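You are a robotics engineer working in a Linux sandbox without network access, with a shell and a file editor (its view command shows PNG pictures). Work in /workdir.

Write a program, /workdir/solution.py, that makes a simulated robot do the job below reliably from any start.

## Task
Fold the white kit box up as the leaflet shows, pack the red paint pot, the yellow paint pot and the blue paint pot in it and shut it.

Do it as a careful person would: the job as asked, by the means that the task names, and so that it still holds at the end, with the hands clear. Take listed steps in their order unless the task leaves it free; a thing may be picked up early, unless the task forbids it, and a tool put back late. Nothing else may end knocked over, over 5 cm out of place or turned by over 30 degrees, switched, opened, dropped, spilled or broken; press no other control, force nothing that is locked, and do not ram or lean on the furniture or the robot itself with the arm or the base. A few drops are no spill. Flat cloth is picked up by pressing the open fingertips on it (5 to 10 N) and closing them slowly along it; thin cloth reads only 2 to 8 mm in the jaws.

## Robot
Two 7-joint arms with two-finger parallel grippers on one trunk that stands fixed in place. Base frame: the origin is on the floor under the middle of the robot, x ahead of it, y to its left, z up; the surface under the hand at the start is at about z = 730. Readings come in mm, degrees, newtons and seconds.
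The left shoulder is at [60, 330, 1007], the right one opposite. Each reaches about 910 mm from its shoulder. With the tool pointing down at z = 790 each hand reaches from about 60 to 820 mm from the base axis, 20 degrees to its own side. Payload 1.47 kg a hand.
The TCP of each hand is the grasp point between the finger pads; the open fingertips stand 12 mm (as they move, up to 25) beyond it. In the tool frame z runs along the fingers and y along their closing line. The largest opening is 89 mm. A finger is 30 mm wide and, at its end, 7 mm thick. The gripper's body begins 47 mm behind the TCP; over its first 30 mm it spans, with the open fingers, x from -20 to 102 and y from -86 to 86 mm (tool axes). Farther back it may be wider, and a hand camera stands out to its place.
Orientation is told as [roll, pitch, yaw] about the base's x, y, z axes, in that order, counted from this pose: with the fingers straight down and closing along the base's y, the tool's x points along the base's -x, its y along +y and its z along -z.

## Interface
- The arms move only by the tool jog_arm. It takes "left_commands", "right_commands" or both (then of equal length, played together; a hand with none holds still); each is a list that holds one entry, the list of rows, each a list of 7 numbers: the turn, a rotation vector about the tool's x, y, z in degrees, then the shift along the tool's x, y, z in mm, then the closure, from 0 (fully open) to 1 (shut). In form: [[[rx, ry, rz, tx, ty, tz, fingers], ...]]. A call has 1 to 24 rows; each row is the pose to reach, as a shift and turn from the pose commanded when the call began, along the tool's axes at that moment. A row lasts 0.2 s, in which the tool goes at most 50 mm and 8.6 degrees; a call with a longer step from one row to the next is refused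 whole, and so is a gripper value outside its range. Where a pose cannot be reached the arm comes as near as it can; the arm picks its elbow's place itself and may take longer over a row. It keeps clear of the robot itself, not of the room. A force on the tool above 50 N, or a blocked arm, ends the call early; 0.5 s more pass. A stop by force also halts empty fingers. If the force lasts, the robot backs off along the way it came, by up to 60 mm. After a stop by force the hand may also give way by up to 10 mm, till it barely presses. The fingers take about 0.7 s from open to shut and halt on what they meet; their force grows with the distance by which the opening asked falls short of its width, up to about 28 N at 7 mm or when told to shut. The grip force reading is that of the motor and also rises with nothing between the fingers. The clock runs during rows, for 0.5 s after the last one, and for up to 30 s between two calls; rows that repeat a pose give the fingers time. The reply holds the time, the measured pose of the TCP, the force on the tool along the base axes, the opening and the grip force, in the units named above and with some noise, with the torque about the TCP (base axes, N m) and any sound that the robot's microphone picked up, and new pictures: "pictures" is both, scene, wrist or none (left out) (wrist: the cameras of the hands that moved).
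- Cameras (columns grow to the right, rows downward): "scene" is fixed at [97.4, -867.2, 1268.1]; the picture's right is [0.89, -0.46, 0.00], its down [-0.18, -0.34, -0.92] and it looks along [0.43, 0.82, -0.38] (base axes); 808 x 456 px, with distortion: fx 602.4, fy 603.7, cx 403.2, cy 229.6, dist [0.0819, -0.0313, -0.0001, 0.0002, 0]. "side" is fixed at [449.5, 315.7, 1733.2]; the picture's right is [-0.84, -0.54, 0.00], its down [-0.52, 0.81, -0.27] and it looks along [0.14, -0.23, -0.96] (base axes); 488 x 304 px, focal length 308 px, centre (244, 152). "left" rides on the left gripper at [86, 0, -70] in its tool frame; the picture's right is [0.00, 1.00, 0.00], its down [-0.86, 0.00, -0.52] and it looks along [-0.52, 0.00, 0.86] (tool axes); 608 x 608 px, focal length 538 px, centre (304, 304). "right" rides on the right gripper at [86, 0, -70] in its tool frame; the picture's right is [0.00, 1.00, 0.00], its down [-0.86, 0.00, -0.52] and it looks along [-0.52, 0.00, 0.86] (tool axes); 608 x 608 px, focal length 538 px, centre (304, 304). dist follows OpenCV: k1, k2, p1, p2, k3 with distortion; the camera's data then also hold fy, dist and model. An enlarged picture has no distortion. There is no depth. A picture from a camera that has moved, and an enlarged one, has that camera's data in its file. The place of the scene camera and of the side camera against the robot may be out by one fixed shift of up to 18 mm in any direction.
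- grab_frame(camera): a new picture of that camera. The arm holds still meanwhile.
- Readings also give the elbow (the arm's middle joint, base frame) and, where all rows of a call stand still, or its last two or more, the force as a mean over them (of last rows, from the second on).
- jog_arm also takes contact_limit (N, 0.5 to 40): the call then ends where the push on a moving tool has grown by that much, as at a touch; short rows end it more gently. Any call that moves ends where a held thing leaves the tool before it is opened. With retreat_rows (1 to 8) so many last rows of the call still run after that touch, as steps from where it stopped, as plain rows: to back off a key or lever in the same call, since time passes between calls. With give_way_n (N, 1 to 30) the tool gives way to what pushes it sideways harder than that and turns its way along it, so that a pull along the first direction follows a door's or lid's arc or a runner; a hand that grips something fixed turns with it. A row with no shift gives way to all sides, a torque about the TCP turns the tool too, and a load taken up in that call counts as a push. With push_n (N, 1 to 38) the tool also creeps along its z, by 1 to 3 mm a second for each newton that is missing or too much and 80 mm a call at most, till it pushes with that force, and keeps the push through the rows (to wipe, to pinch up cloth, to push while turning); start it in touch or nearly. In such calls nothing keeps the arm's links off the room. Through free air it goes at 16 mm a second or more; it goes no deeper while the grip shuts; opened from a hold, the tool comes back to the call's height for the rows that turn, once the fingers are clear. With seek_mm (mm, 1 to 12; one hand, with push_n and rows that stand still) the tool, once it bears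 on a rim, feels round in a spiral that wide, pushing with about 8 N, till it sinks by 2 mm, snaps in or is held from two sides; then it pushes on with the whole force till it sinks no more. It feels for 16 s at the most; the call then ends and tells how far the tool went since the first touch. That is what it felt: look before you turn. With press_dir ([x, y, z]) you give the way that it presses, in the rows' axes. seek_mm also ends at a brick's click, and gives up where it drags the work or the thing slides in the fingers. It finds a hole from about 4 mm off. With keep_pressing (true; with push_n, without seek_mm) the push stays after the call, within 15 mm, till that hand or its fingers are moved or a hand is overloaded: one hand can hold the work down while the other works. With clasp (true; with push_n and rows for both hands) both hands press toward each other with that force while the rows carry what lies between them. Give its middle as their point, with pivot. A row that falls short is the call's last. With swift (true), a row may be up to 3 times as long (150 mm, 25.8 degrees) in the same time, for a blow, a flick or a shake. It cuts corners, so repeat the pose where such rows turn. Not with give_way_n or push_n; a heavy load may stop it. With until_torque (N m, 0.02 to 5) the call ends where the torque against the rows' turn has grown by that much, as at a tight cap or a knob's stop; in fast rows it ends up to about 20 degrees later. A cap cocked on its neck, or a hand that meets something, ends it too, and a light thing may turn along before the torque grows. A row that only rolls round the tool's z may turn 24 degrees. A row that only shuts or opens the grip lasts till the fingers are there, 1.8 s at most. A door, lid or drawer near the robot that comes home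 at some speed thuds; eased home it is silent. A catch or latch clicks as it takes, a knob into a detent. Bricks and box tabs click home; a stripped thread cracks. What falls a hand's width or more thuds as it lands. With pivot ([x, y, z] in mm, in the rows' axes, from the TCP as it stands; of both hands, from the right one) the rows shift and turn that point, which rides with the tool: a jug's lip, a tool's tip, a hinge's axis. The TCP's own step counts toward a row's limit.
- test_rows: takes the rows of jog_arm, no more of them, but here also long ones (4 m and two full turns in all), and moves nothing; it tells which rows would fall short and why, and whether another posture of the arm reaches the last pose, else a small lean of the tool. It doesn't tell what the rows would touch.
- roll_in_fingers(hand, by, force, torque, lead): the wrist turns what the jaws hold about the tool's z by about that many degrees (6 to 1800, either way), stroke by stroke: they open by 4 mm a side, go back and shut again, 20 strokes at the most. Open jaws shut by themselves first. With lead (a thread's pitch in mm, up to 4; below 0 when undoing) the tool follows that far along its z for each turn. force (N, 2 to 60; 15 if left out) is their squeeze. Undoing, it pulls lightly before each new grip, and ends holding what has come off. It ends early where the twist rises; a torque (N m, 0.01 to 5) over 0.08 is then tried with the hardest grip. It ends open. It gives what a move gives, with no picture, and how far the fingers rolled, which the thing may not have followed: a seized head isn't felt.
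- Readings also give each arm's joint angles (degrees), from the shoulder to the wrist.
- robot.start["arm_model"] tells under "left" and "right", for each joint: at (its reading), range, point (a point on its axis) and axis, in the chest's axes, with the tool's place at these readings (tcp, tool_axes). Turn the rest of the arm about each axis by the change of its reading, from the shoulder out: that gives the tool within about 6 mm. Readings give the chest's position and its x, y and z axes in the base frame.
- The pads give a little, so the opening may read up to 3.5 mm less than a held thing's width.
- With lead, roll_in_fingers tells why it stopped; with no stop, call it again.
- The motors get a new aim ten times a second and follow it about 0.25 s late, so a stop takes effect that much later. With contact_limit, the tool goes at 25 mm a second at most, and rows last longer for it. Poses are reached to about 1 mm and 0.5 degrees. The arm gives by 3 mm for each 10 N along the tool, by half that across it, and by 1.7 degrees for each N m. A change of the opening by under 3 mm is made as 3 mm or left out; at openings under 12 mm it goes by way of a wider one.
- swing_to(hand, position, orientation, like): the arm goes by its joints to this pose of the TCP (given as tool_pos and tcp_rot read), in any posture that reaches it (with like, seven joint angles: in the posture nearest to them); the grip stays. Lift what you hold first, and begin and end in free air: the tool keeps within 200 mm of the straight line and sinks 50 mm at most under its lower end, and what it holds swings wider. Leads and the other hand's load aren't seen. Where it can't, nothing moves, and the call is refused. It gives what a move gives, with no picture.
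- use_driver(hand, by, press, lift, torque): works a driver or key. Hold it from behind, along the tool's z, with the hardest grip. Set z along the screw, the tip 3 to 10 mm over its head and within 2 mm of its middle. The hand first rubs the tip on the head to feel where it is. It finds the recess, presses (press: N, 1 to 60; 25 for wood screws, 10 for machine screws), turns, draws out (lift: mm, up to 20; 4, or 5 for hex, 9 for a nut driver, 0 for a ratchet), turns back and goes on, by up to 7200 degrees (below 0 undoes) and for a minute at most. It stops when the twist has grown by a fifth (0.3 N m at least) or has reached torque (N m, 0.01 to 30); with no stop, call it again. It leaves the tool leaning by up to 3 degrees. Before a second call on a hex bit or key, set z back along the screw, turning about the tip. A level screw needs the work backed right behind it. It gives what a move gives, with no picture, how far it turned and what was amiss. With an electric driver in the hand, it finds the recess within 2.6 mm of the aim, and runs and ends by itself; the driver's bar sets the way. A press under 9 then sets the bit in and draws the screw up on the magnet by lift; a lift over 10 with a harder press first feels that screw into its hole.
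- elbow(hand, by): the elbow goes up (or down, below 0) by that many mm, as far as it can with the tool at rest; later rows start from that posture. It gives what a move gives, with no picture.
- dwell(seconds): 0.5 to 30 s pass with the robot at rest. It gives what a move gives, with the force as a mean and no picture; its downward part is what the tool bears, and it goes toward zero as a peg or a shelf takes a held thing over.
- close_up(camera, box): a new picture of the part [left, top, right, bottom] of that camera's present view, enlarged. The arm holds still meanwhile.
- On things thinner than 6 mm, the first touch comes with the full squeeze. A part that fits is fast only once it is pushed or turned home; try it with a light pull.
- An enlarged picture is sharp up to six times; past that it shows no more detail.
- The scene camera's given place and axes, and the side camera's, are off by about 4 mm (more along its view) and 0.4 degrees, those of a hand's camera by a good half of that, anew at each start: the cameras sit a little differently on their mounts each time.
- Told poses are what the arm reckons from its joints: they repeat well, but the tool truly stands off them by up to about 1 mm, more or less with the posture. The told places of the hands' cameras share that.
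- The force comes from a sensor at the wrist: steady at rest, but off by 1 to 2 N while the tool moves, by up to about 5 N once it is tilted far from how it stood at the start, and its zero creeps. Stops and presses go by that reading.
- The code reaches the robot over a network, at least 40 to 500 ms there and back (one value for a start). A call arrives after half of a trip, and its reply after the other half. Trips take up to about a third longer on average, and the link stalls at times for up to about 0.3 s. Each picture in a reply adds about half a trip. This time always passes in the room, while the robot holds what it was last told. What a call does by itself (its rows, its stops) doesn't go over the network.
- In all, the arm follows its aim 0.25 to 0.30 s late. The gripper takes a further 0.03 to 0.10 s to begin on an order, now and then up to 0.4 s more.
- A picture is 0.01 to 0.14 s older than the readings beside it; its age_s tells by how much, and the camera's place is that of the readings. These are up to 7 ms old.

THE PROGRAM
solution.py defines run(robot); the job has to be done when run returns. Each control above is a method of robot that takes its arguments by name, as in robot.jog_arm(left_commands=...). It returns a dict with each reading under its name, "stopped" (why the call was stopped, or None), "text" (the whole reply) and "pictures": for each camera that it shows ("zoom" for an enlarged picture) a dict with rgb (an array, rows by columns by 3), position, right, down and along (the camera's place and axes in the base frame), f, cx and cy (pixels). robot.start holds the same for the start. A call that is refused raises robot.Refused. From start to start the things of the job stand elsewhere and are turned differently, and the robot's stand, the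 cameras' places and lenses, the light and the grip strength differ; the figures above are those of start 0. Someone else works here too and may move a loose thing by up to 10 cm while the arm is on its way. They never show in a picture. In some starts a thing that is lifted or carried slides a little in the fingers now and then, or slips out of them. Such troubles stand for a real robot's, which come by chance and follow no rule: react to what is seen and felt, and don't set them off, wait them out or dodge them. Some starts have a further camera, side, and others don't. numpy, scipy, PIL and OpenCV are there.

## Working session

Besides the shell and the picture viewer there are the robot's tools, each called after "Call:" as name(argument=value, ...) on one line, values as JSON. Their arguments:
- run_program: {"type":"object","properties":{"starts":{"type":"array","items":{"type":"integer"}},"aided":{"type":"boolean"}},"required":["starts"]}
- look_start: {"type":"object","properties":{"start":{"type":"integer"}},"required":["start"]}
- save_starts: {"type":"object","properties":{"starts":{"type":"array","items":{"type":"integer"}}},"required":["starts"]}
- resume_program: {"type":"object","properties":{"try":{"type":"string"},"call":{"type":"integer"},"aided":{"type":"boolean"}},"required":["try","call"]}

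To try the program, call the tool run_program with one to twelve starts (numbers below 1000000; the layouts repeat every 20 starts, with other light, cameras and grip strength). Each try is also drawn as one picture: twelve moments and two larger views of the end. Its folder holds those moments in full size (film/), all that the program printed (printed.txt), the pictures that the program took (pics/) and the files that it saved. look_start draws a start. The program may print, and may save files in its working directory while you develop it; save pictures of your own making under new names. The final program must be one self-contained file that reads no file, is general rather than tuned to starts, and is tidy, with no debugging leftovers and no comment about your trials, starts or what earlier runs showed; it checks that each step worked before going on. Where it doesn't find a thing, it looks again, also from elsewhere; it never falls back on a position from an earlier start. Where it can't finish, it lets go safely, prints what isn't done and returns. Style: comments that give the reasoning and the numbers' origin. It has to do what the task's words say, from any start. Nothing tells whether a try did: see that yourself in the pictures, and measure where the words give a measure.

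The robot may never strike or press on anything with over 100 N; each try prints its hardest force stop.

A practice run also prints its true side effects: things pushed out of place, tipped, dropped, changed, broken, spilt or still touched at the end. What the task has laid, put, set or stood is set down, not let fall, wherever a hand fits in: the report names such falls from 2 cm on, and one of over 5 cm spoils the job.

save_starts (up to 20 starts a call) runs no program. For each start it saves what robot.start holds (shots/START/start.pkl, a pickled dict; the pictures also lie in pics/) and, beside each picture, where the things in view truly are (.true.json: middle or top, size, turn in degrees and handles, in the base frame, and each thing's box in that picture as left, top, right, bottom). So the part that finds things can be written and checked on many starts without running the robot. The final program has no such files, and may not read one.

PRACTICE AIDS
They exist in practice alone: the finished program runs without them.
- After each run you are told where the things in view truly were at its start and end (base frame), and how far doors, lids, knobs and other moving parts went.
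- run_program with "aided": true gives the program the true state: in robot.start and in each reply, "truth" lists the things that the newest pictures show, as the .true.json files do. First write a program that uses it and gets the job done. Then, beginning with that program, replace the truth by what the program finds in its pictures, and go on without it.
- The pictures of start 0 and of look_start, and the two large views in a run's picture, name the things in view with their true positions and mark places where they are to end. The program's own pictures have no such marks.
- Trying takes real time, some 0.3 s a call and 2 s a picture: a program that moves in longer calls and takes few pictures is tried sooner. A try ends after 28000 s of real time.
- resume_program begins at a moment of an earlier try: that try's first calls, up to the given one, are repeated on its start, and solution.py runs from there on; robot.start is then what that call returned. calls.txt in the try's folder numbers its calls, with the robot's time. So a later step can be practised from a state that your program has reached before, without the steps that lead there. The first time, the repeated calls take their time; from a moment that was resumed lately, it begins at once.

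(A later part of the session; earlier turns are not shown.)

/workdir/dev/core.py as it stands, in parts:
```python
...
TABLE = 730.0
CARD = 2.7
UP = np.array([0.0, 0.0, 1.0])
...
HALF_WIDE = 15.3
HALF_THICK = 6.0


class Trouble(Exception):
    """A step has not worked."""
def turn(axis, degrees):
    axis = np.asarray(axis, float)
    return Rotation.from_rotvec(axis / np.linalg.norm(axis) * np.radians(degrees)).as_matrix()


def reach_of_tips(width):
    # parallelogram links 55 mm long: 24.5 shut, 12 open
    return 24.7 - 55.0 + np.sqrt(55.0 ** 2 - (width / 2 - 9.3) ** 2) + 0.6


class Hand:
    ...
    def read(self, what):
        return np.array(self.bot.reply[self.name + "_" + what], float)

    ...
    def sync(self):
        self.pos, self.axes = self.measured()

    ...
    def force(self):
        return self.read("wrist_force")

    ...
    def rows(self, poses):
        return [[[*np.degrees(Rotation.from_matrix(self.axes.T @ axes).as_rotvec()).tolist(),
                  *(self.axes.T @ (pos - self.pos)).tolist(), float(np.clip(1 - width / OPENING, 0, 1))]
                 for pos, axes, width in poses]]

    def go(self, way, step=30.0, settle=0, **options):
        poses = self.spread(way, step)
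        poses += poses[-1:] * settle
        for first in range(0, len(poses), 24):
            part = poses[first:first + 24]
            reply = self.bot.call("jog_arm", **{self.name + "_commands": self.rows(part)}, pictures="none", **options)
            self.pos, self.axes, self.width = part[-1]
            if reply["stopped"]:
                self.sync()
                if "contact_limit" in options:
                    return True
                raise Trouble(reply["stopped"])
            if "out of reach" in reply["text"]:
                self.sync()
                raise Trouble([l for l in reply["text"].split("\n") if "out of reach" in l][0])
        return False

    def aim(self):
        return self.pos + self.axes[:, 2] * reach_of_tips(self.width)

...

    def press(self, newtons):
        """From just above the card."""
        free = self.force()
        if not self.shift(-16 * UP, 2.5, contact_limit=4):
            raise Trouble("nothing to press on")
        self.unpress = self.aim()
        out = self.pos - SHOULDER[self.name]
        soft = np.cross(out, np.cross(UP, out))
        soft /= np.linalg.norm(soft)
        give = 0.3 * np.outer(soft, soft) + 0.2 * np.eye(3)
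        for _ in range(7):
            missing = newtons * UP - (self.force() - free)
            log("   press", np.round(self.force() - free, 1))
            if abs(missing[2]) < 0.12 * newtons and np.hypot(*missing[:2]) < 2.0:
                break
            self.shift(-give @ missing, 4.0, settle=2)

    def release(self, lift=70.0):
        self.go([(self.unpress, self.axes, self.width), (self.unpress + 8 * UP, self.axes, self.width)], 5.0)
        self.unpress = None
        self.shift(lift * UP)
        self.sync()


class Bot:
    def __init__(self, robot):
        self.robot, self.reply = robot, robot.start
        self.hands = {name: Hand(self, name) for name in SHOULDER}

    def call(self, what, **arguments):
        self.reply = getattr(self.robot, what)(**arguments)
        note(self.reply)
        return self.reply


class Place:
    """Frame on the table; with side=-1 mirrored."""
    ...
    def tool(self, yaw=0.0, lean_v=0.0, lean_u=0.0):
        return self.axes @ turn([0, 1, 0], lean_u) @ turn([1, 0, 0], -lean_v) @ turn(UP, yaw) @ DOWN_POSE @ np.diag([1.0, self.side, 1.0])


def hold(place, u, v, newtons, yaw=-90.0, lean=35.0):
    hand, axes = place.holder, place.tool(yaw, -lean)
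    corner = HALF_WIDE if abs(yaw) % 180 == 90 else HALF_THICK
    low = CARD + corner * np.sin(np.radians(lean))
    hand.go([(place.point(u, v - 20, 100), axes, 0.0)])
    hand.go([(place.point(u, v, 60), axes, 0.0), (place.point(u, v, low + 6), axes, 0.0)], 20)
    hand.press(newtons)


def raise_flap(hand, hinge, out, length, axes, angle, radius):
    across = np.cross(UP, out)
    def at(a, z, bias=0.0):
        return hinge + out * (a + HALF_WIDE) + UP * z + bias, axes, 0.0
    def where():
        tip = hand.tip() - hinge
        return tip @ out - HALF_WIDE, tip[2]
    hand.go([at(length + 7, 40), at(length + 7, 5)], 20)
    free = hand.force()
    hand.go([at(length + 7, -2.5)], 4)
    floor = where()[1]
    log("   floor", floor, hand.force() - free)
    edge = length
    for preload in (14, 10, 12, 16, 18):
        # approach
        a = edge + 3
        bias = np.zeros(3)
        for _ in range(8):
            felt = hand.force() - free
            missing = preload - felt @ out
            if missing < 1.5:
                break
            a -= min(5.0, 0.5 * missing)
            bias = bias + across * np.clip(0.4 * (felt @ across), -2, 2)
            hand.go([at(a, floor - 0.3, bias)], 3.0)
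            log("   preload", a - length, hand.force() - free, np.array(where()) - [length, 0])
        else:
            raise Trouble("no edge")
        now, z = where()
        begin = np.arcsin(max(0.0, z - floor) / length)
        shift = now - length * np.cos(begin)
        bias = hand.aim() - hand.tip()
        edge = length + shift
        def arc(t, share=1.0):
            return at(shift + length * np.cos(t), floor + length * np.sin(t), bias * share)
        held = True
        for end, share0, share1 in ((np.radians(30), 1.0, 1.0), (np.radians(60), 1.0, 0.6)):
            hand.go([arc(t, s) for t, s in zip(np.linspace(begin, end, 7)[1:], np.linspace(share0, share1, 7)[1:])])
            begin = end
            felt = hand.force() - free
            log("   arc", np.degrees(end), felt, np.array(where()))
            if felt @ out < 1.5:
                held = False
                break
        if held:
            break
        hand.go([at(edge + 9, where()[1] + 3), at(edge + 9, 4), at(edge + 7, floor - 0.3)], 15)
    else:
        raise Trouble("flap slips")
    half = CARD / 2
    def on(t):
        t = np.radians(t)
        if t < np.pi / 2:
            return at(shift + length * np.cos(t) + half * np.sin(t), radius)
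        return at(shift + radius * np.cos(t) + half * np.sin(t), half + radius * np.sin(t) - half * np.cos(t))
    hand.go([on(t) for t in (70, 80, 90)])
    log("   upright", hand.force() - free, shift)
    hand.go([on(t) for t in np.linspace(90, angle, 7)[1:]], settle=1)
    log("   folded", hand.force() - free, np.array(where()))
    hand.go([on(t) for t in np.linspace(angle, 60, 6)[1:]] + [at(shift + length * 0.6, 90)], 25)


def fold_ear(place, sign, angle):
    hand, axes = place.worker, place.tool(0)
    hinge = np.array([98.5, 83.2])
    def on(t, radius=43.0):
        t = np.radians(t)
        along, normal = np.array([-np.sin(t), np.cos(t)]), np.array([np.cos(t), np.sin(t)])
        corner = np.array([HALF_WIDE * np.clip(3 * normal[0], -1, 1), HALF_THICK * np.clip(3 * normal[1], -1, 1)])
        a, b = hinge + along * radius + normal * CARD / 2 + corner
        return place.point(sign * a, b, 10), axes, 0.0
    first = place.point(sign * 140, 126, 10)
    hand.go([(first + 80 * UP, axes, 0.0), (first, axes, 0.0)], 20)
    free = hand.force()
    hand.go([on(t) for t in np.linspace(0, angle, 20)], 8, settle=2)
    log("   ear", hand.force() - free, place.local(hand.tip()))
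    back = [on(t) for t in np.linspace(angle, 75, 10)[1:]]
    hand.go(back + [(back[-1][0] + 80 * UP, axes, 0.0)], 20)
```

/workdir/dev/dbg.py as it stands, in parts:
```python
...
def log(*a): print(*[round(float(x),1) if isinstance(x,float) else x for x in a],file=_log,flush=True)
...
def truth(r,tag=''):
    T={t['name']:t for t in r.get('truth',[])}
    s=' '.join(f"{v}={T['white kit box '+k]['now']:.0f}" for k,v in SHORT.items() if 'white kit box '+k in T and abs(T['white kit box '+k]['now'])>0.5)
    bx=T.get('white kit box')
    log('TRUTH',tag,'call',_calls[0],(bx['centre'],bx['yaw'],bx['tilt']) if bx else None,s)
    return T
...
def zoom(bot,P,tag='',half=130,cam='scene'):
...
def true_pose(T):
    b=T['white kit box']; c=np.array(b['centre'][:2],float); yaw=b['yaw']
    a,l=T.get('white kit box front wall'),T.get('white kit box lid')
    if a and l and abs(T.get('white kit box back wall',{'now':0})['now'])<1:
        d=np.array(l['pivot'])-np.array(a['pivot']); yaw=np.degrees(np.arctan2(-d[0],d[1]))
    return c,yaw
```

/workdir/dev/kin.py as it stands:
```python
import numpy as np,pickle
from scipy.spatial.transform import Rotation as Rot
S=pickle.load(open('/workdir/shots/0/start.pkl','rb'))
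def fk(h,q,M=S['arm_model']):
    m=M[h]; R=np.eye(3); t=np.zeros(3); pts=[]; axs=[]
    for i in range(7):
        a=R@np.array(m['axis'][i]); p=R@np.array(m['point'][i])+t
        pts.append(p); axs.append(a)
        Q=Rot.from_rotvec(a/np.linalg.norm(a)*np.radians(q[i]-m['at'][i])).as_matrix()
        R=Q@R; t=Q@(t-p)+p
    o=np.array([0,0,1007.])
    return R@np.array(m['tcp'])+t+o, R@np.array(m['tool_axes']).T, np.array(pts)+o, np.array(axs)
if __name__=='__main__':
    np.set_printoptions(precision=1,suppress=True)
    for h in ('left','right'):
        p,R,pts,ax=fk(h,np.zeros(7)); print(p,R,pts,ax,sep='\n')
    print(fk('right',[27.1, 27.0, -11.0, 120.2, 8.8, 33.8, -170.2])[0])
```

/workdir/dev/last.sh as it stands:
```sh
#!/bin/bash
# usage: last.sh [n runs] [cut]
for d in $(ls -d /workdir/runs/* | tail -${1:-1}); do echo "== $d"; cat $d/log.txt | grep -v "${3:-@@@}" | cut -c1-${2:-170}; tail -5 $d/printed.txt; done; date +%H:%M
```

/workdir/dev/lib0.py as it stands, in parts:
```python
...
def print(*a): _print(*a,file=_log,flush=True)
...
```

```bash
cd /workdir; python3 - <<'EOF'
s=open('dev/core.py').read()
i=s.index('    def press(self, newtons):'); j=s.index('    def release(')
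s=s[:i]+'''    def give(self):
        """How far the tip yields to a force (mm/N, base axes): each joint is a spring."""
        model = self.bot.robot_model[self.name]
        rotation, offset, lines = np.eye(3), np.zeros(3), []
        for point, axis, at, now in zip(model["point"], model["axis"], model["at"], self.read("joint angles")):
            point, axis = rotation @ point + offset, rotation @ axis
            lines.append((point, axis))
            step = turn(axis, now - at)
            rotation, offset = step @ rotation, step @ (offset - point) + point
        tip = rotation @ (model["tcp"] + np.array(model["tool_axes"][2]) * reach_of_tips(self.width)) + offset
        levers = np.array([np.cross(axis, tip - point) for point, axis in lines])
        return levers.T @ (levers / JOINT_SPRINGS[:, None])

    def press(self, newtons):
        """From just above the card."""
        free = self.force()
        self.unpress = self.aim()
        self.shift(-7 * UP, 3.5, settle=1)
        for _ in range(7):
            missing = newtons * UP - (self.force() - free)
            log("   press", np.round(self.force() - free, 1))
            if abs(missing[2]) < 0.12 * newtons and np.hypot(*missing[:2]) < 2.5:
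                break
            self.shift(-self.give() @ missing * (1.0 if missing[2] < newtons - 2 else 3.0 / newtons), 4.0, settle=1)

'''+s[j:]
s=s.replace('''self.robot, self.reply = robot, robot.start
''','''self.robot, self.reply = robot, robot.start
        self.robot_model = robot.start.get("arm_model") or dev_model()
''')
s=s.replace("HALF_THICK = 6.0\n","HALF_THICK = 6.0\nJOINT_SPRINGS = 1e3 * np.array([1500.0, 1500.0, 1000.0, 1000.0, 1000.0, 800.0, 800.0])\n")
s=s.replace("            self.pos, self.axes, self.width = part[-1]\n","            self.pos, self.axes, self.width = part[-1]\n            record(self)\n")
s=s.replace("low + 6), axes","low + 4), axes")
i=s.index('def raise_flap('); j=s.index('def fold_ear(')
s=s[:i]+'''def raise_flap(hand, hinge, out, length, axes, angle, radius):
    across = np.cross(UP, out)
    def at(a, z, bias=0.0):
        return hinge + out * (a + HALF_WIDE) + UP * z + bias, axes, 0.0
    def where():
        tip = hand.tip() - hinge
        return tip @ out - HALF_WIDE, tip[2]
    def load(edge, z, newtons):
        hand.go([at(edge + 6, z), at(edge - 1.5, z)], 4.0, settle=1)
        for _ in range(7):
            felt = hand.force() - free
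            log("   load", felt, np.array(where()) - [length, 0])
            missing = newtons - felt @ out
            if missing < 1.5:
                return where()[0], hand.aim() - hand.tip()
            if felt @ out < 2.0:
                hand.shift(-3.0 * out, settle=1)
            else:
                hand.shift(-hand.give() @ (1.1 * missing * out - (felt @ across) * across), 3.0, settle=1)
        raise Trouble("no edge")
    hand.go([at(length + 7, 40), at(length + 7, 5)], 20, settle=1)
    free = hand.force()
    hand.go([at(length + 7, -2.5)], 4)
    floor = where()[1]
    log("   floor", floor, hand.force() - free)
    edge = length
    for preload in (16, 18, 20):
        edge, bias = load(edge, floor - 0.3, preload)
        give = hand.give()
        hand.go([at(edge - length * (1 - np.cos(t)), floor + length * np.sin(t), bias - give @ (preload * (np.cos(t) - 1) * out + (preload * np.sin(t) - min(15 * t, 5.0)) * UP))
                 for t in np.radians(np.linspace(0, 34, 8)[1:])])
        log("   prised", hand.force() - free, np.array(where()))
        hand.go([at(edge + 8, 0.4 * length), at(edge + 8, floor + 1)], 8)
        edge, bias = load(edge - 1, floor + 1, 9)
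        begin = np.radians(6)
        shift = edge - length * np.cos(np.radians(10))
        hand.go([at(shift + length * np.cos(t), floor + 1 + length * (np.sin(t) - np.sin(begin)), bias) for t in np.linspace(begin, np.radians(50), 9)[1:]], settle=1)
        felt = hand.force() - free
        log("   arc", felt, np.array(where()), shift)
        if felt @ out > 2.0:
            break
        hand.go([at(edge + 9, where()[1] + 3), at(edge + 9, 4)], 15)
    else:
        raise Trouble("flap slips")
    half = CARD / 2
    def on(t):
        t = np.radians(t)
        bias = -give @ (3.5 * (np.sin(t) * out - np.cos(t) * UP))
        if t < np.pi / 2:
            return at(shift + length * np.cos(t) + half * np.sin(t), min(radius, length * np.sin(t) - 7), bias)
        return at(shift + radius * np.cos(t) + half * np.sin(t), half + radius * np.sin(t) - half * np.cos(t), bias)
    hand.go([on(t) for t in np.linspace(60, angle, 12)], settle=1)
    log("   folded", hand.force() - free, np.array(where()))
    hand.go([on(t) for t in np.linspace(angle, 70, 6)[1:]] + [at(shift + length * 0.6, 90)], 25)


'''+s[j:]
open('dev/core.py','w').write(s)
EOF
cat >> dev/dbg.py <<'EOF'
import pickle
def dev_model(): return pickle.load(open('/workdir/shots/0/start.pkl','rb'))['arm_model']
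_rec=open('rec.txt','w')
def record(h):
    print(h.name,*h.aim(),*h.tip(),*h.force(),*h.read('joint angles'),h.width,file=_rec,flush=True)
EOF
cat > dev/e.py <<'EOF'
def run(robot):
    bot=Bot(robot)
    c,yaw=true_pose(truth(robot.start))
    try:
        P=Place(bot,c,yaw)
        for sign in (1,-1):
            P.worker.go([(P.point(sign*165,30,90),P.tool(0),0.0)],40)
            hold(P,-sign*35,-35,35)
            hinge,out=P.point(sign*96.5,30,0),sign*P.axes[:,0]
            raise_flap(P.worker,hinge,out,53,P.tool(0),150,42)
            P.holder.release()
            c,yaw=true_pose(zoom(bot,P.point(0,0,30),'folded'))
            P=Place(bot,c,yaw)
            P.worker.go([(P.point(0,150,130),P.tool(0),0.0)],40)
        for side in (1,-1):
            P=Place(bot,c,yaw,side)
            P.worker.go([(P.point(0,200,130),P.tool(0),0.0)],40)
            hold(P,0,-115,15)
            for sign in (1,-1):
                fold_ear(P,sign,168)
            P.holder.release()
            c,yaw=true_pose(zoom(bot,P.point(0,0,30),'ears'))
    except Trouble as e:
        log('TROUBLE',e)
EOF
cat dev/dbg.py dev/core.py dev/e.py > solution.py
```

```text
(no output)
```

Call:
run_program(starts=[13,2], aided=true)

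```text
start 13: the program ran to its end; ended at 83 s after 55 calls; force stops 0; side effects: kit box is still touched; kit box left side is still touched; picture: runs/017_start13/film.png
truly, at the start (base frame, mm): white kit box middle [438.0, 122.0, 731.0], turned -11.0 degrees; red paint pot middle [655.0, -100.0, 744.0], turned -19.0 degrees; white kit box inside top [438.0, 124.0, 733.0], turned -11.0 degrees; yellow paint pot middle [509.0, -224.0, 744.0], turned 86.0 degrees; blue paint pot middle [657.0, -233.0, 744.0], turned 76.0 degrees; white kit box back wall middle [459.0, 233.0, 731.0], turned to -0.0 degrees (shut 90.0, open 0.0); white kit box left side middle [317.0, 145.0, 731.0], turned to -0.0 degrees (shut 90.0, open 0.0); white kit box right side middle [559.0, 99.0, 731.0], turned to 0.0 degrees (shut 90.0, open 0.0); white kit box front wall middle [416.0, 11.0, 731.0], turned to -0.0 degrees (shut 90.0, open 0.0); white kit box left back ear middle [338.0, 256.0, 731.0], turned to 0.0 degrees (shut 90.0, open 0.0); white kit box right back ear middle [580.0, 209.0, 731.0], turned to 0.0 degrees (shut 90.0, open 0.0); white kit box wall top middle [410.0, -19.0, 731.0], turned to -0.0 degrees (shut 90.0, open 0.0); white kit box left front ear middle [296.0, 35.0, 731.0], turned to -0.0 degrees (shut 90.0, open 0.0); white kit box right front ear middle [537.0, -12.0, 731.0], turned to -0.0 degrees (shut 90.0, open 0.0); white kit box lid middle [480.0, 339.0, 731.0], turned to 0.0 degrees (shut 90.0, open 0.0); white kit box inner wall middle [405.0, -47.0, 731.0], turned to -0.0 degrees (shut 90.0, open 0.0)
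truly, at the end (base frame, mm): white kit box middle [436.0, 121.0, 731.0], turned -10.0 degrees; red paint pot middle [655.0, -100.0, 744.0], turned -19.0 degrees; white kit box inside top [436.0, 122.0, 733.0], turned -10.0 degrees; yellow paint pot middle [509.0, -224.0, 744.0], turned 86.0 degrees; blue paint pot middle [657.0, -233.0, 744.0], turned 76.0 degrees; white kit box left side middle [314.0, 142.0, 732.0], turned to 1.4 degrees (shut 90.0, open 0.0); white kit box front wall middle [416.0, 9.0, 732.0], turned to 0.5 degrees (shut 90.0, open 0.0); white kit box right side middle [539.0, 102.0, 757.0], turned to 71.4 degrees (shut 90.0, open 0.0); white kit box left back ear middle [334.0, 253.0, 732.0], turned to 0.1 degrees (shut 90.0, open 0.0); white kit box right front ear middle [519.0, -9.0, 757.0], turned to -0.4 degrees (shut 90.0, open 0.0); white kit box wall top middle [411.0, -20.0, 732.0], turned to -0.0 degrees (shut 90.0, open 0.0); white kit box inner wall middle [405.0, -49.0, 732.0], turned to -0.0 degrees (shut 90.0, open 0.0); white kit box left front ear middle [295.0, 31.0, 732.0], turned to 0.0 degrees (shut 90.0, open 0.0); white kit box back wall middle [455.0, 232.0, 731.0], turned to 0.0 degrees (shut 90.0, open 0.0); white kit box right back ear middle [559.0, 213.0, 757.0], turned to -0.4 degrees (shut 90.0, open 0.0); white kit box left lid wing middle [364.0, 362.0, 732.0], turned to 0.1 degrees (shut 90.0, open 0.0)
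truly, parts that move: white kit box back wall turns from 90 (shut) to 0 (open) degrees: -0 at the start, -0 to 0.1 on the way, 0 at the end; white kit box left side turns from 90 (shut) to 0 (open) degrees: -0 at the start, -0 to 1.4 on the way, 1.4 at the end; white kit box right side turns from 90 (shut) to 0 (open) degrees: 0 at the start, 0 to 139.8 on the way, 71.4 at the end; white kit box front wall turns from 90 (shut) to 0 (open) degrees: -0 at the start, -0 to 0.5 on the way, 0.5 at the end; white kit box left back ear turns from 90 (shut) to 0 (open) degrees: 0 at the start, 0 to 0.1 on the way, 0.1 at the end; white kit box right back ear turns from 90 (shut) to 0 (open) degrees: 0 at the start, -9.3 to 0.1 on the way, -0.4 at the end; white kit box wall top turns from 90 (shut) to 0 (open) degrees: -0 at the start, -0 to -0 on the way, -0 at the end; white kit box left front ear turns from 90 (shut) to 0 (open) degrees: -0 at the start, -0 to -0 on the way, 0 at the end

start 2: the program ran to its end; ended at 23 s after 13 calls; force stops 1, the hardest at 50 N; side effects: kit box is still touched; picture: runs/017_start2/film.png
truly, at the start (base frame, mm): white kit box middle [459.0, 167.0, 731.0], turned -9.0 degrees; red paint pot middle [435.0, -197.0, 744.0], turned -122.0 degrees; white kit box inside top [459.0, 169.0, 733.0], turned -9.0 degrees; yellow paint pot middle [438.0, -99.0, 744.0], turned 18.0 degrees; blue paint pot middle [522.0, -193.0, 744.0], turned 121.0 degrees; white kit box back wall middle [476.0, 279.0, 731.0], turned to -0.0 degrees (shut 90.0, open 0.0); white kit box left back ear middle [354.0, 297.0, 731.0], turned to 0.0 degrees (shut 90.0, open 0.0); white kit box left side middle [337.0, 186.0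, 731.0], turned to 0.0 degrees (shut 90.0, open 0.0); white kit box lid middle [492.0, 386.0, 731.0], turned to 0.0 degrees (shut 90.0, open 0.0); white kit box right back ear middle [598.0, 260.0, 731.0], turned to 0.0 degrees (shut 90.0, open 0.0); white kit box right side middle [581.0, 149.0, 731.0], turned to 0.0 degrees (shut 90.0, open 0.0); white kit box left lid wing middle [381.0, 406.0, 731.0], turned to 0.0 degrees (shut 90.0, open 0.0); white kit box front wall middle [442.0, 55.0, 731.0], turned to -0.0 degrees (shut 90.0, open 0.0); white kit box left front ear middle [321.0, 74.0, 731.0], turned to -0.0 degrees (shut 90.0, open 0.0); white kit box wall top middle [438.0, 26.0, 731.0], turned to -0.0 degrees (shut 90.0, open 0.0); white kit box right lid wing middle [604.0, 372.0, 731.0], turned to 0.0 degrees (shut 90.0, open 0.0)
truly, at the end (base frame, mm): white kit box middle [459.0, 167.0, 731.0], turned -9.0 degrees; red paint pot middle [435.0, -197.0, 744.0], turned -122.0 degrees; white kit box inside top [459.0, 169.0, 733.0], turned -9.0 degrees; yellow paint pot middle [438.0, -99.0, 744.0], turned 18.0 degrees; blue paint pot middle [522.0, -193.0, 744.0], turned 121.0 degrees; white kit box right side middle [581.0, 148.0, 732.0], turned to 0.0 degrees (shut 90.0, open 0.0); white kit box front wall middle [442.0, 55.0, 732.0], turned to 0.0 degrees (shut 90.0, open 0.0); white kit box right back ear middle [597.0, 260.0, 732.0], turned to 0.0 degrees (shut 90.0, open 0.0); white kit box wall top middle [438.0, 25.0, 732.0], turned to -0.0 degrees (shut 90.0, open 0.0); white kit box left side middle [337.0, 185.0, 732.0], turned to 0.0 degrees (shut 90.0, open 0.0); white kit box left front ear middle [320.0, 74.0, 732.0], turned to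 0.0 degrees (shut 90.0, open 0.0); white kit box inner wall middle [433.0, -4.0, 732.0], turned to -0.0 degrees (shut 90.0, open 0.0); white kit box right front ear middle [564.0, 37.0, 732.0], turned to 0.0 degrees (shut 90.0, open 0.0); kit box leaflet middle [748.0, 269.0, 863.0], turned -91.0 degrees; white kit box back wall middle [476.0, 279.0, 731.0], turned to 0.0 degrees (shut 90.0, open 0.0); white kit box left back ear middle [354.0, 297.0, 732.0], turned to 0.0 degrees (shut 90.0, open 0.0)
truly, parts that move: white kit box back wall turns from 90 (shut) to 0 (open) degrees: -0 at the start, -0 to -0 on the way, 0 at the end; white kit box left back ear turns from 90 (shut) to 0 (open) degrees: 0 at the start, 0 to 0 on the way, 0 at the end; white kit box left side turns from 90 (shut) to 0 (open) degrees: 0 at the start, 0 to 0 on the way, 0 at the end; white kit box lid turns from 90 (shut) to 0 (open) degrees: 0 at the start, 0 to 0 on the way, 0 at the end; white kit box right back ear turns from 90 (shut) to 0 (open) degrees: 0 at the start, 0 to 0 on the way, 0 at the end; white kit box right side turns from 90 (shut) to 0 (open) degrees: 0 at the start, 0 to 0 on the way, 0 at the end; white kit box left lid wing turns from 90 (shut) to 0 (open) degrees: 0 at the start, 0 to 0 on the way, 0 at the end; white kit box front wall turns from 90 (shut) to 0 (open) degrees: -0 at the start, -0 to -0 on the way, 0 at the end
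```

```bash
/workdir/dev/last.sh 2 170
```

```text
== /workdir/runs/017_start13
TRUTH  call 0 ([438.0, 122.0, 731.0], -11.0, 0) 
   press [-0.7 -0.4  4.1]
   press [ 3.2  4.6 16. ]
   press [ 5.7  6.  21.7]
   press [ 6.3  7.4 22.7]
   press [ 6.  6. 25.]
   press [ 5.3  5.3 27.3]
   press [ 5.2  5.3 27.3]
   floor 0.4 [-3.2  0.4  4.7]
   load [ 2.5 -0.9  0.1] [-0.7  0.8]
   load [ 7.3 -1.   3.2] [-1.   0.7]
   load [10.3 -1.3  5.6] [-2.5  0.8]
   load [12.3 -1.   7.1] [-2.6  0.8]
   load [13.  -2.7  7.9] [-2.8  0.8]
   load [14.  -2.2  8.9] [-3.   0.8]
   load [14.7 -1.8  9.9] [-3.2  0.8]
   prised [16.4  0.9  1.9] [38.3 23.6]
   load [-0.3 -0.4  0.1] [-5.6  2. ]
   load [-0.3 -0.5 -0.2] [-8.8  1.9]
   load [ 3.6 -1.5 -0.1] [-10.    3.2]
   load [ 5.8 -1.2  0.4] [-10.1   2.9]
   load [ 9.2 -1.4  0.3] [-10.2   2.8]
   arc [ 6.7 -2.1  2. ] [25.5 36.2] -9.4
   folded [ 3.9 -2.2  8.2] [-40.6  29.9]
TRUTH folded call 33 ([432.0, 122.0, 731.0], -9.0, 0) RS=72
   press [-0.8 -0.3  5.1]
   press [ 4.7  4.8 15.7]
   press [ 6.8  6.1 20.7]
   press [ 6.7  6.4 24. ]
   press [ 6.2  5.7 25.7]
   press [ 5.4  5.2 27.7]
   press [ 5.3  5.1 27.7]
   floor -1.8 [ 0.1 -0.1  0. ]
   load [-2.8  0.8  0.6] [ 0.3 -2.6]
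   load [-9.7  3.5  0. ] [ 0.1 -2.3]
   load [-12.2   3.6   0. ] [-0.8 -2.2]
   load [-12.3   3.8  -0.4] [-1.4 -1.6]
   load [-12.9   4.9  -0.8] [-2.7 -1.2]
   load [-13.    5.1  -0.5] [-2.8 -1.2]
   load [-13.4   5.2  -0.6] [-4.4 -0.8]
TROUBLE no edge
== /workdir/runs/017_start2
TRUTH  call 0 ([459.0, 167.0, 731.0], -9.0, 0) 
   press [-1.1 -1.4  5.1]
   press [ 3.8  5.  16.7]
   press [ 6.   6.7 21.5]
   press [ 5.3  7.  24.7]
   press [ 5.   5.2 28.1]
   press [ 5.1  5.2 28.2]
   press [ 5.1  5.  28.2]
  NOTE stops so far: 1, the hardest at 50 N
  NOTE stopped in row 2 (left hand): the force on the tool passed its limit at 50 N (the readings are from after the stop); the commanded pose is now the measured one
TROUBLE stopped in row 2 (left hand): the force on the tool passed its limit at 50 N (the readings are from after the stop); the commanded pose is now the measured one
14:43
```

```bash
cd /workdir; cat runs/017_start2/rec.txt | cut -c1-200 | tail -4 | python3 -c "
import sys,numpy as np
for l in sys.stdin:
    p=l.split(); print(p[0],np.round(np.array(p[1:10],float),1))"; cat > dev/fitk.py <<'EOF'
import sys,glob,numpy as np
sys.path.insert(0,'/workdir/dev')
from kin import fk
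from scipy.optimize import nnls
np.set_printoptions(precision=2,suppress=True)
A=[];B=[];names=[]
for f in sys.argv[1:]:
    for l in open(f):
        p=l.split(); v=np.array(p[1:],float); aim,tip,F,q=v[:3],v[3:6],v[6:9],v[9:16]
        if np.linalg.norm(F)<4 or np.linalg.norm(tip-aim)>30: continue
        t,R,pts,ax=fk(p[0],q); t=t+R[:,2]*24.5
        J=np.cross(ax,t-pts)
        A.append((J*(J@F)[:,None]).T); B.append(tip-aim); names.append((p[0],F))
A=np.array(A);B=np.array(B)
x,_=nnls(A.reshape(-1,7),B.ravel())
print('K',1e-3/np.maximum(x,1e-12))
for n,a,b in zip(names,A,B): print(n[0],n[1],b,a@x-b)
EOF
python3 dev/fitk.py runs/017*/rec.txt
```

```text
right [410.3 128.1 719.6 419.6 137.4 741.7   5.3   5.2  28.4]
right [410.5 128.  719.2 419.6 137.5 741.8   3.    5.1  30.6]
left [633.4 170.8 735.  633.2 171.2 736.5  -2.6   0.    3.8]
left [ 6.334e+02  1.708e+02  7.275e+02  6.326e+02  1.717e+02  7.298e+02
 -3.000e-01  6.000e-01  1.500e+00]
K [2.29e+03 6.18e+02 5.04e+02 8.24e+02 1.00e+09 6.07e+02 1.00e+09]
right [-0.4 -0.5  4.5] [0.3  0.24 2.57] [ 0.73  0.8  -0.6 ]
right [ 3.5  4.5 16.4] [ 5.29  5.76 11.23] [-0.04  0.74 -0.99]
right [ 6.   5.9 22.1] [ 7.46  7.73 15.  ] [ 0.5   0.57 -0.91]
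right [ 6.6  7.3 23.1] [ 8.12  8.4  16.65] [ 0.07  0.95 -1.52]
right [ 6.3  5.9 25.4] [ 8.49  8.37 17.56] [ 0.5   0.8  -1.77]
right [ 5.6  5.2 27.7] [ 8.45  8.6  18.11] [ 0.85  0.97 -1.55]
right [ 5.5  5.2 27.7] [ 8.23  8.55 18.36] [ 1.    1.06 -1.87]
right [ 5.2  6.3 27.6] [ 8.01  8.39 18.61] [ 0.66  2.02 -1.92]
left [-3.   0.9  5. ] [-0.44 -0.43  2.89] [ 1.23 -0.08 -0.8 ]
left [ 7.5 -0.5  3.5] [ 6.14 -0.15  5.03] [-0.25  0.12  1.15]
left [10.5 -0.8  5.9] [ 8.3  -0.09  8.04] [ 0.41 -0.24  1.35]
left [12.5 -0.5  7.4] [10.43 -0.68  9.97] [0.21 0.6  1.39]
left [13.2 -2.2  8.2] [11.55 -1.47 11.3 ] [-0.36 -0.16  1.28]
left [14.2 -1.7  9.2] [12.57 -1.35 12.21] [-0.25  0.11  1.47]
left [14.9 -1.3 10.2] [13.1  -1.72 12.86] [0.14 0.75 1.83]
left [16.6  1.4  2.2] [11.46  2.05  7.05] [-1.24  0.96  1.73]
left [ 6.  -0.7  0.7] [ 3.8  -0.22  3.17] [-0.11  0.29  0.24]
left [ 9.4 -0.9  0.6] [ 5.03 -0.29  4.08] [0.53 0.67 0.89]
left [ 6.9 -1.6  2.3] [ 5.63 -1.21  3.82] [-1.17  0.42  0.98]
left [ 4.1 -1.7  8.5] [ 5.73 -2.56  8.03] [-0.09  0.25 -1.44]
right [-0.8 -0.1  5.3] [-0.2   0.91  2.45] [1.38 0.6  0.38]
right [ 4.7  5.  15.9] [ 5.6   5.64 11.84] [0.94 0.37 0.22]
right [ 6.8  6.3 20.9] [ 7.98  7.48 16.18] [ 1.1   0.06 -0.17]
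right [ 6.7  6.6 24.2] [ 8.74  8.16 18.43] [ 1.2   0.51 -0.42]
right [ 6.2  5.9 25.9] [ 9.19  8.19 19.42] [ 1.18  0.61 -0.74]
right [ 5.4  5.4 27.9] [ 9.32  8.24 20.17] [ 1.28  0.98 -0.66]
right [ 5.3  5.3 27.9] [ 9.24  8.02 20.54] [ 1.32  1.16 -1.08]
right [ 5.   3.9 30. ] [ 9.32  7.79 20.92] [ 2.17  1.02 -0.69]
left [-9.9  3.5  0.1] [-6.85  1.05 -1.96] [2.49 0.8  0.17]
left [-12.4   3.6   0.1] [-8.15  1.6  -2.52] [2.7  0.46 0.39]
left [-12.5   3.8  -0.3] [-8.95  1.66 -2.26] [3.4  0.53 0.04]
left [-13.1   4.9  -0.7] [-8.79  2.02 -2.18] [ 2.87  0.66 -0.33]
left [-13.2   5.1  -0.4] [-9.69  1.64 -2.33] [ 3.76  1.08 -0.2 ]
left [-13.6   5.2  -0.5] [-8.95  1.71 -2.04] [ 2.83  1.08 -0.56]
left [-13.7   3.1  -0.5] [-9.41  1.47 -2.31] [ 3.36  0.53 -0.01]
right [-0.9 -1.2  5.3] [0.64 0.36 3.27] [ 0.67  0.73 -0.58]
right [ 4.   5.2 16.9] [ 6.21  6.63 13.65] [ 0.05  0.47 -0.31]
right [ 6.2  6.9 21.7] [ 8.36  8.63 18.11] [ 0.37  0.3  -0.59]
right [ 5.5  7.2 24.9] [ 9.16  9.41 20.29] [-0.16  0.93 -0.87]
right [ 5.2  5.4 28.3] [ 9.78  9.36 21.32] [ 0.62  0.95 -0.38]
right [ 5.3  5.4 28.4] [ 9.6   9.42 21.72] [ 0.91  0.87 -0.69]
right [ 5.3  5.2 28.4] [ 9.36  9.29 22.17] [ 1.22  0.87 -1.21]
right [ 3.   5.1 30.6] [ 9.06  9.49 22.59] [ 0.43  2.09 -0.93]
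left [-2.6  0.   3.8] [-0.2   0.44  1.49] [ 0.65 -1.26  0.09]
```

View /workdir/runs/017_start2/film.png

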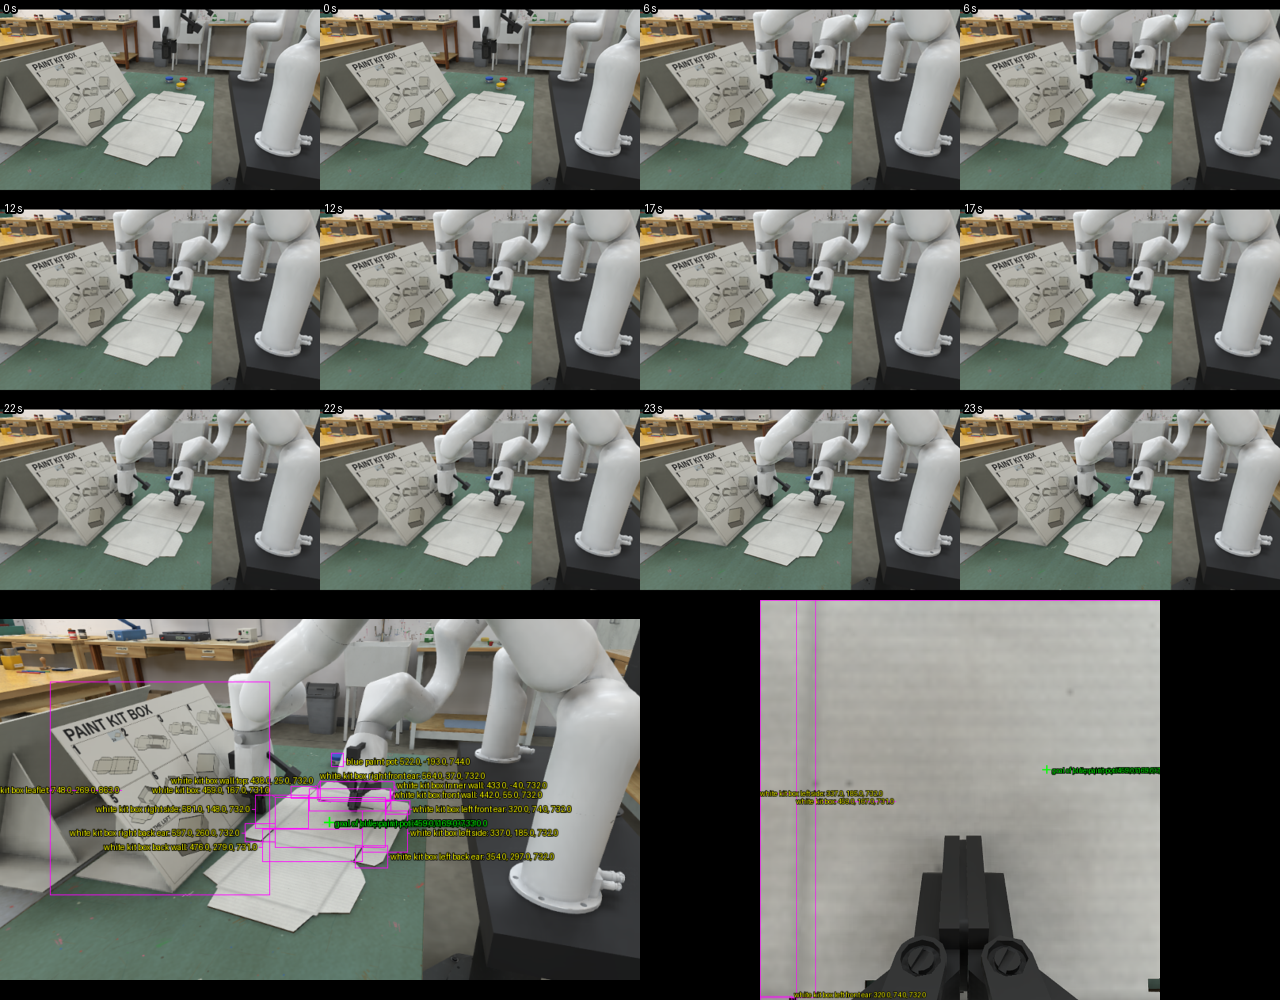

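```bash
cd /workdir; cat > dev/fitk.py <<'EOF'
import sys,glob,numpy as np
sys.path.insert(0,'/workdir/dev')
from kin import fk
from scipy.optimize import nnls
np.set_printoptions(precision=2,suppress=True)
A=[];B=[];names=[]
for f in sys.argv[1:]:
    for l in open(f):
        p=l.split(); v=np.array(p[1:],float); aim,tip,F,q=v[:3],v[3:6],v[6:9],v[9:16]
        if np.linalg.norm(F)<4 or np.linalg.norm(tip-aim)>30: continue
        t,R,pts,ax=fk(p[0],q); t=t+R[:,2]*24.5
        J=np.cross(ax,t-pts); z=R[:,2]
        A.append(np.c_[(J*(J@F)[:,None]).T*1e-6, z*(z@F), F-z*(z@F), F/np.linalg.norm(F)]); B.append(tip-aim); names.append((p[0],F))
A=np.array(A);B=np.array(B)
x,_=nnls(A.reshape(-1,A.shape[-1]),B.ravel())
print('K',1e3/np.maximum(x[:7],1e-6),x[7:], np.std(A@x-B))
if len(sys.argv)<4:
  for n,a,b in list(zip(names,A,B))[::3]: print(n[0],n[1],b,a@x-b)
EOF
python3 dev/fitk.py runs/017*/rec.txt; python3 - <<'EOF'
import json,glob
E={0:450,1:300,2:250,3:400,4:400,5:300,6:450,7:350,8:250,9:300,10:300,11:350,12:300,13:300,14:350,15:400,16:350,17:450,18:350,19:400}
for s in range(20):
    T={}
    for f in glob.glob(f'/workdir/shots/{s}/pics/*.true.json'):
        d=json.load(open(f))
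        for t in (d if isinstance(d,list) else d.get('things',d.get('truth'))): T[t['name']]=t
    L=T.get('kit box leaflet'); b=T['white kit box']
    print(s,E[s],b['centre'][:2],b['yaw'],(L['centre'],L['yaw'],L.get('size')) if L else None,[T[k+' paint pot']['centre'][:2] for k in ('red','yellow','blue') if k+' paint pot' in T])
EOF
```

```text
K [2.54e+03 1.22e+03 7.26e+02 7.23e+02 1.00e+09 2.81e+03 1.00e+09] [0.28 0.17 0.16] 0.454175471723135
right [-0.4 -0.5  4.5] [0.3  0.24 2.57] [0.42 0.3  0.08]
right [ 6.6  7.3 23.1] [ 8.12  8.4  16.65] [-0.04  0.73 -0.08]
right [ 5.5  5.2 27.7] [ 8.23  8.55 18.36] [0.35 0.05 0.27]
left [ 7.5 -0.5  3.5] [ 6.14 -0.15  5.03] [-0.26 -0.04  0.35]
left [13.2 -2.2  8.2] [11.55 -1.47 11.3 ] [-0.65 -0.21 -0.2 ]
left [16.6  1.4  2.2] [11.46  2.05  7.05] [-0.62  0.26  0.04]
left [ 6.9 -1.6  2.3] [ 5.63 -1.21  3.82] [-0.84  0.27  0.37]
right [ 4.7  5.  15.9] [ 5.6   5.64 11.84] [0.61 0.2  0.56]
right [ 6.2  5.9 25.9] [ 9.19  8.19 19.42] [ 0.32 -0.19 -0.07]
right [ 5.   3.9 30. ] [ 9.32  7.79 20.92] [ 0.71 -0.46  0.46]
left [-12.5   3.8  -0.3] [-8.95  1.66 -2.26] [ 0.6   0.57 -0.08]
left [-13.6   5.2  -0.5] [-8.95  1.71 -2.04] [-0.19  1.1  -0.68]
right [ 4.   5.2 16.9] [ 6.21  6.63 13.65] [-0.53  0.12 -0.16]
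right [ 5.2  5.4 28.3] [ 9.78  9.36 21.32] [-0.76 -0.27  0.15]
right [ 3.   5.1 30.6] [ 9.06  9.49 22.59] [-1.01  0.25 -0.13]
0 450 [642.0, 188.0] -15.0 None [[558.0, -56.0], [561.0, -178.0], [672.0, -159.0]]
1 300 [494.0, 240.0] 13.0 None [[506.0, -104.0], [670.0, -197.0], [554.0, -210.0]]
2 250 [459.0, 167.0] -9.0 None [[435.0, -197.0], [438.0, -99.0], [522.0, -193.0]]
3 400 [551.0, 110.0] 28.0 None [[528.0, -161.0], [638.0, -298.0], [556.0, -246.0]]
4 400 [626.0, 142.0] -6.0 None [[568.0, -282.0], [621.0, -173.0], [758.0, -245.0]]
5 300 [480.0, 170.0] -11.0 None [[705.0, -89.0], [628.0, -98.0], [369.0, -87.0]]
6 450 [645.0, 262.0] -5.0 None [[518.0, -146.0], [766.0, 5.0], [657.0, -31.0]]
7 350 [541.0, 184.0] -3.0 None [[442.0, -100.0], [665.0, -84.0], [746.0, -156.0]]
8 250 [495.0, 72.0] -3.0 ([741.0, 105.0, 863.0], -91.0, [420.0, 193.0, 265.0]) [[639.0, -172.0], [330.0, -146.0], [493.0, -189.0]]
9 300 [519.0, 236.0] 0.0 None [[467.0, -87.0], [624.0, -29.0], [646.0, -115.0]]
10 300 [460.0, 92.0] 27.0 None [[492.0, -261.0], [347.0, -288.0], [625.0, -153.0]]
11 350 [514.0, 169.0] 4.0 None [[410.0, -97.0], [524.0, -170.0], [613.0, -211.0]]
12 300 [476.0, 37.0] -14.0 None [[358.0, -190.0], [483.0, -311.0], [553.0, -226.0]]
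13 300 [438.0, 122.0] -11.0 None [[655.0, -100.0], [509.0, -224.0], [657.0, -233.0]]
14 350 [524.0, 119.0] -23.0 None [[532.0, -328.0], [434.0, -267.0], [610.0, -185.0]]
15 400 [594.0, 122.0] 5.0 None [[793.0, -90.0], [568.0, -201.0], [661.0, -135.0]]
16 350 [511.0, 281.0] 168.0 None [[507.0, -151.0], [613.0, -135.0], [705.0, -179.0]]
17 450 [600.0, 121.0] 22.0 None [[633.0, -173.0], [536.0, -196.0], [714.0, -263.0]]
18 350 [546.0, 56.0] -10.0 None [[594.0, -247.0], [733.0, -272.0], [443.0, -221.0]]
19 400 [550.0, 205.0] -8.0 None [[594.0, -119.0], [692.0, -222.0], [710.0, -22.0]]
```

```bash
cd /workdir
python3 - <<'EOF'
s=open('dev/core.py').read()
s=s.replace("[1500.0, 1500.0, 1000.0, 1000.0, 1000.0, 800.0, 800.0]","[2500.0, 1200.0, 750.0, 750.0, 2500.0, 2500.0, 2500.0]")
s=s.replace("return levers.T @ (levers / JOINT_SPRINGS[:, None])","return levers.T @ (levers / JOINT_SPRINGS[:, None]) + self.axes @ np.diag([0.17, 0.17, 0.3]) @ self.axes.T")
i=s.index('    def press(self, newtons):'); j=s.index('    def release(')
s=s[:i]+'''    def press(self, wanted):
        """From 4 mm above the card."""
        free = self.force()
        self.unpress = self.aim()
        self.shift(-6.5 * UP, 3.5, settle=1)
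        for _ in range(7):
            felt = self.force() - free
            missing = wanted - felt
            log("   press", np.round(felt, 1))
            if abs(missing[2]) < 0.12 * wanted[2] + 0.8 and np.hypot(*missing[:2]) < 2.5:
                break
            self.shift(-self.give() @ missing if felt[2] > 1.5 else -2.5 * UP, 5.0, settle=1)

'''+s[j:]
s=s.replace("def hold(place, u, v, newtons, yaw=-90.0, lean=35.0):","def hold(place, u, v, newtons, brace=np.zeros(3), yaw=-90.0, lean=35.0):")
s=s.replace("hand.press(newtons)","hand.press(newtons * UP + brace)")
s=s.replace('''    def call(self, what''','''    def together(self, ways):
        """Both hands, way point by way point."""
        poses = {hand: [pose for point in way for pose in [(point[0] - point[1][:, 2] * reach_of_tips(point[2]), point[1], point[2])]] for hand, way in ways.items()}
        count = len(next(iter(poses.values())))
        for first in range(0, count, 24):
            reply = self.call("jog_arm", pictures="none", **{hand.name + "_commands": hand.rows(p[first:first + 24]) for hand, p in poses.items()})
            for hand, p in poses.items():
                hand.pos, hand.axes, hand.width = p[first:first + 24][-1]
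            if reply["stopped"] or "out of reach" in reply["text"]:
                for hand in poses:
                    hand.sync()
                raise Trouble(reply["stopped"] or "out of reach")

    def call(self, what''')
s=s.replace("def raise_flap(hand, hinge, out, length, axes, angle, radius):","def raise_flap(hand, hinge, out, length, axes, angle, radius, overhangs=False):")
s=s.replace('''    hand.go([at(length + 7, -2.5)], 4)
    floor = where()[1]
''','''    hand.go([at(length + 7, -8 if overhangs else -2.5)], 4)
    floor = where()[1]
''')
i=s.index("        edge, bias = load(edge, floor - 0.3, preload)"); j=s.index("        felt = hand.force() - free\n        log(\"   arc\"")
s=s[:i]+'''        if not overhangs:
            edge, bias = load(edge, floor - 0.3, preload)
            give = hand.give()
            hand.go([at(edge - length * (1 - np.cos(t)), floor + length * np.sin(t), bias - give @ (preload * (np.cos(t) - 1) * out + (preload * np.sin(t) - min(15 * t, 5.0)) * UP))
                     for t in np.radians(np.linspace(0, 34, 8)[1:])])
            log("   prised", hand.force() - free, np.array(where()))
            hand.go([at(edge + 8, 0.4 * length), at(edge + 8, floor + 1)], 8)
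        edge, bias = load(edge - 1, floor + 1, preload - 7)
        give = hand.give()
        begin = np.radians(0 if overhangs else 6)
        shift = edge - length * np.cos(1.6 * begin)
        hand.go([at(shift + length * np.cos(t), floor + 1 + length * (np.sin(t) - np.sin(begin)), bias) for t in np.linspace(begin, np.radians(50), 9)[1:]], settle=1)
'''+s[j:]
s=s.replace("for preload in (16, 18, 20):","for preload in (15, 17, 19):")
s=s.replace('''    hand.go([on(t) for t in np.linspace(angle, 70, 6)[1:]] + [at(shift + length * 0.6, 90)], 25)
''','''    if DEEPER: DEEPER(hand, on, free, angle)
    hand.go([on(t) for t in np.linspace(angle, 70, 6)[1:]] + [at(shift + length * 0.6, 90)], 25)
''')
s+='''

def slide(bot, centre, yaw, to_centre, to_yaw):
    place = Place(bot, centre, yaw)
    spots = {place.holder: (0, -120, place.tool(-90, -25), 6.5), place.worker: (0, 220, place.tool(0), 0.0)}
    for hand, (u, v, axes, low) in spots.items():
        hand.go([(place.point(u, v, 90), axes, 0.0), (place.point(u, v, 20), axes, 0.0)], 40)
        hand.go([(place.point(u, v, CARD + low + 4), axes, 0.0)], 10, settle=1)
        hand.press(9 * UP)
    count = int(max(np.linalg.norm(to_centre - centre) + 4.0 * abs(to_yaw - yaw), 1) / 10) + 1
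    ways = {hand: [] for hand in spots}
    for share in np.arange(1, count + 1) / count:
        rotation, middle = turn(UP, share * (to_yaw - yaw)), np.append(centre + share * (to_centre - centre), TABLE)
        for hand in spots:
            ways[hand].append((middle + rotation @ (hand.aim() - place.origin), rotation @ hand.axes, 0.0))
    bot.together(ways)
    log("   slid", place.holder.force(), place.worker.force())
    bot.together({hand: [(hand.aim() + z * UP, hand.axes, 0.0) for z in (5, 10, 20, 50, 90)] for hand in spots})
'''
open('dev/core.py','w').write(s)
EOF
cat >> dev/dbg.py <<'EOF'
DEEPER=None
LAY={(642,188):(0,450,215),(494,240):(1,300,150),(459,167):(2,250,170),(551,110):(3,400,120),(626,142):(4,400,120),(480,170):(5,300,185),(645,262):(6,450,215),(541,184):(7,350,170),(495,72):(8,250,125),(519,236):(9,300,185),(460,92):(10,300,100),(514,169):(11,350,175),(476,37):(12,300,80),(438,122):(13,300,100),(524,119):(14,350,100),(594,122):(15,400,100),(511,281):(16,350,280),(600,121):(17,450,100),(546,56):(18,350,80),(550,205):(19,400,150)}
def layout(c): return LAY[min(LAY,key=lambda k:np.hypot(k[0]-c[0],k[1]-c[1]))]
EOF
cat > dev/e.py <<'EOF'
def run(robot):
    global DEEPER
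    bot=Bot(robot)
    c,yaw=true_pose(truth(robot.start))
    n,edge,yc=layout(c)
    def deeper(hand,on,free,angle):
        if n==13:
            robot.dwell(seconds=6)
        else:
            for t in (155,162,169):
                hand.go([on(t)],settle=1); log('  deeper',t,hand.force()-free)
                if np.linalg.norm(hand.force()-free)>(14 if n==2 else 22): break
            zoom(bot,P.point(0,0,30),'deep')
    DEEPER=deeper
    try:
        slide(bot,c,yaw,np.array([edge+115.0,yc]),0.0)
        c,yaw=true_pose(zoom(bot,np.array([edge+115.0,yc,760]),'slid'))
        P=Place(bot,c,yaw)
        for sign in (1,-1):
            P.worker.go([(P.point(sign*165,30,90),P.tool(0),0.0)],40)
            hinge,out=P.point(sign*96.5,30,0),sign*P.axes[:,0]
            hold(P,-sign*35,-35,35 if sign>0 else 25,-(7 if sign>0 else 3)*out)
            raise_flap(P.worker,hinge,out,53,P.tool(0),148,42,sign<0)
            P.holder.release()
            c,yaw=true_pose(zoom(bot,P.point(0,0,30),'folded'))
            P=Place(bot,c,yaw)
            P.worker.go([(P.point(0,150,130),P.tool(0),0.0)],40)
    except Trouble as e:
        log('TROUBLE',e)
EOF
cat dev/dbg.py dev/core.py dev/e.py > solution.py
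```

```text
(no output)
```

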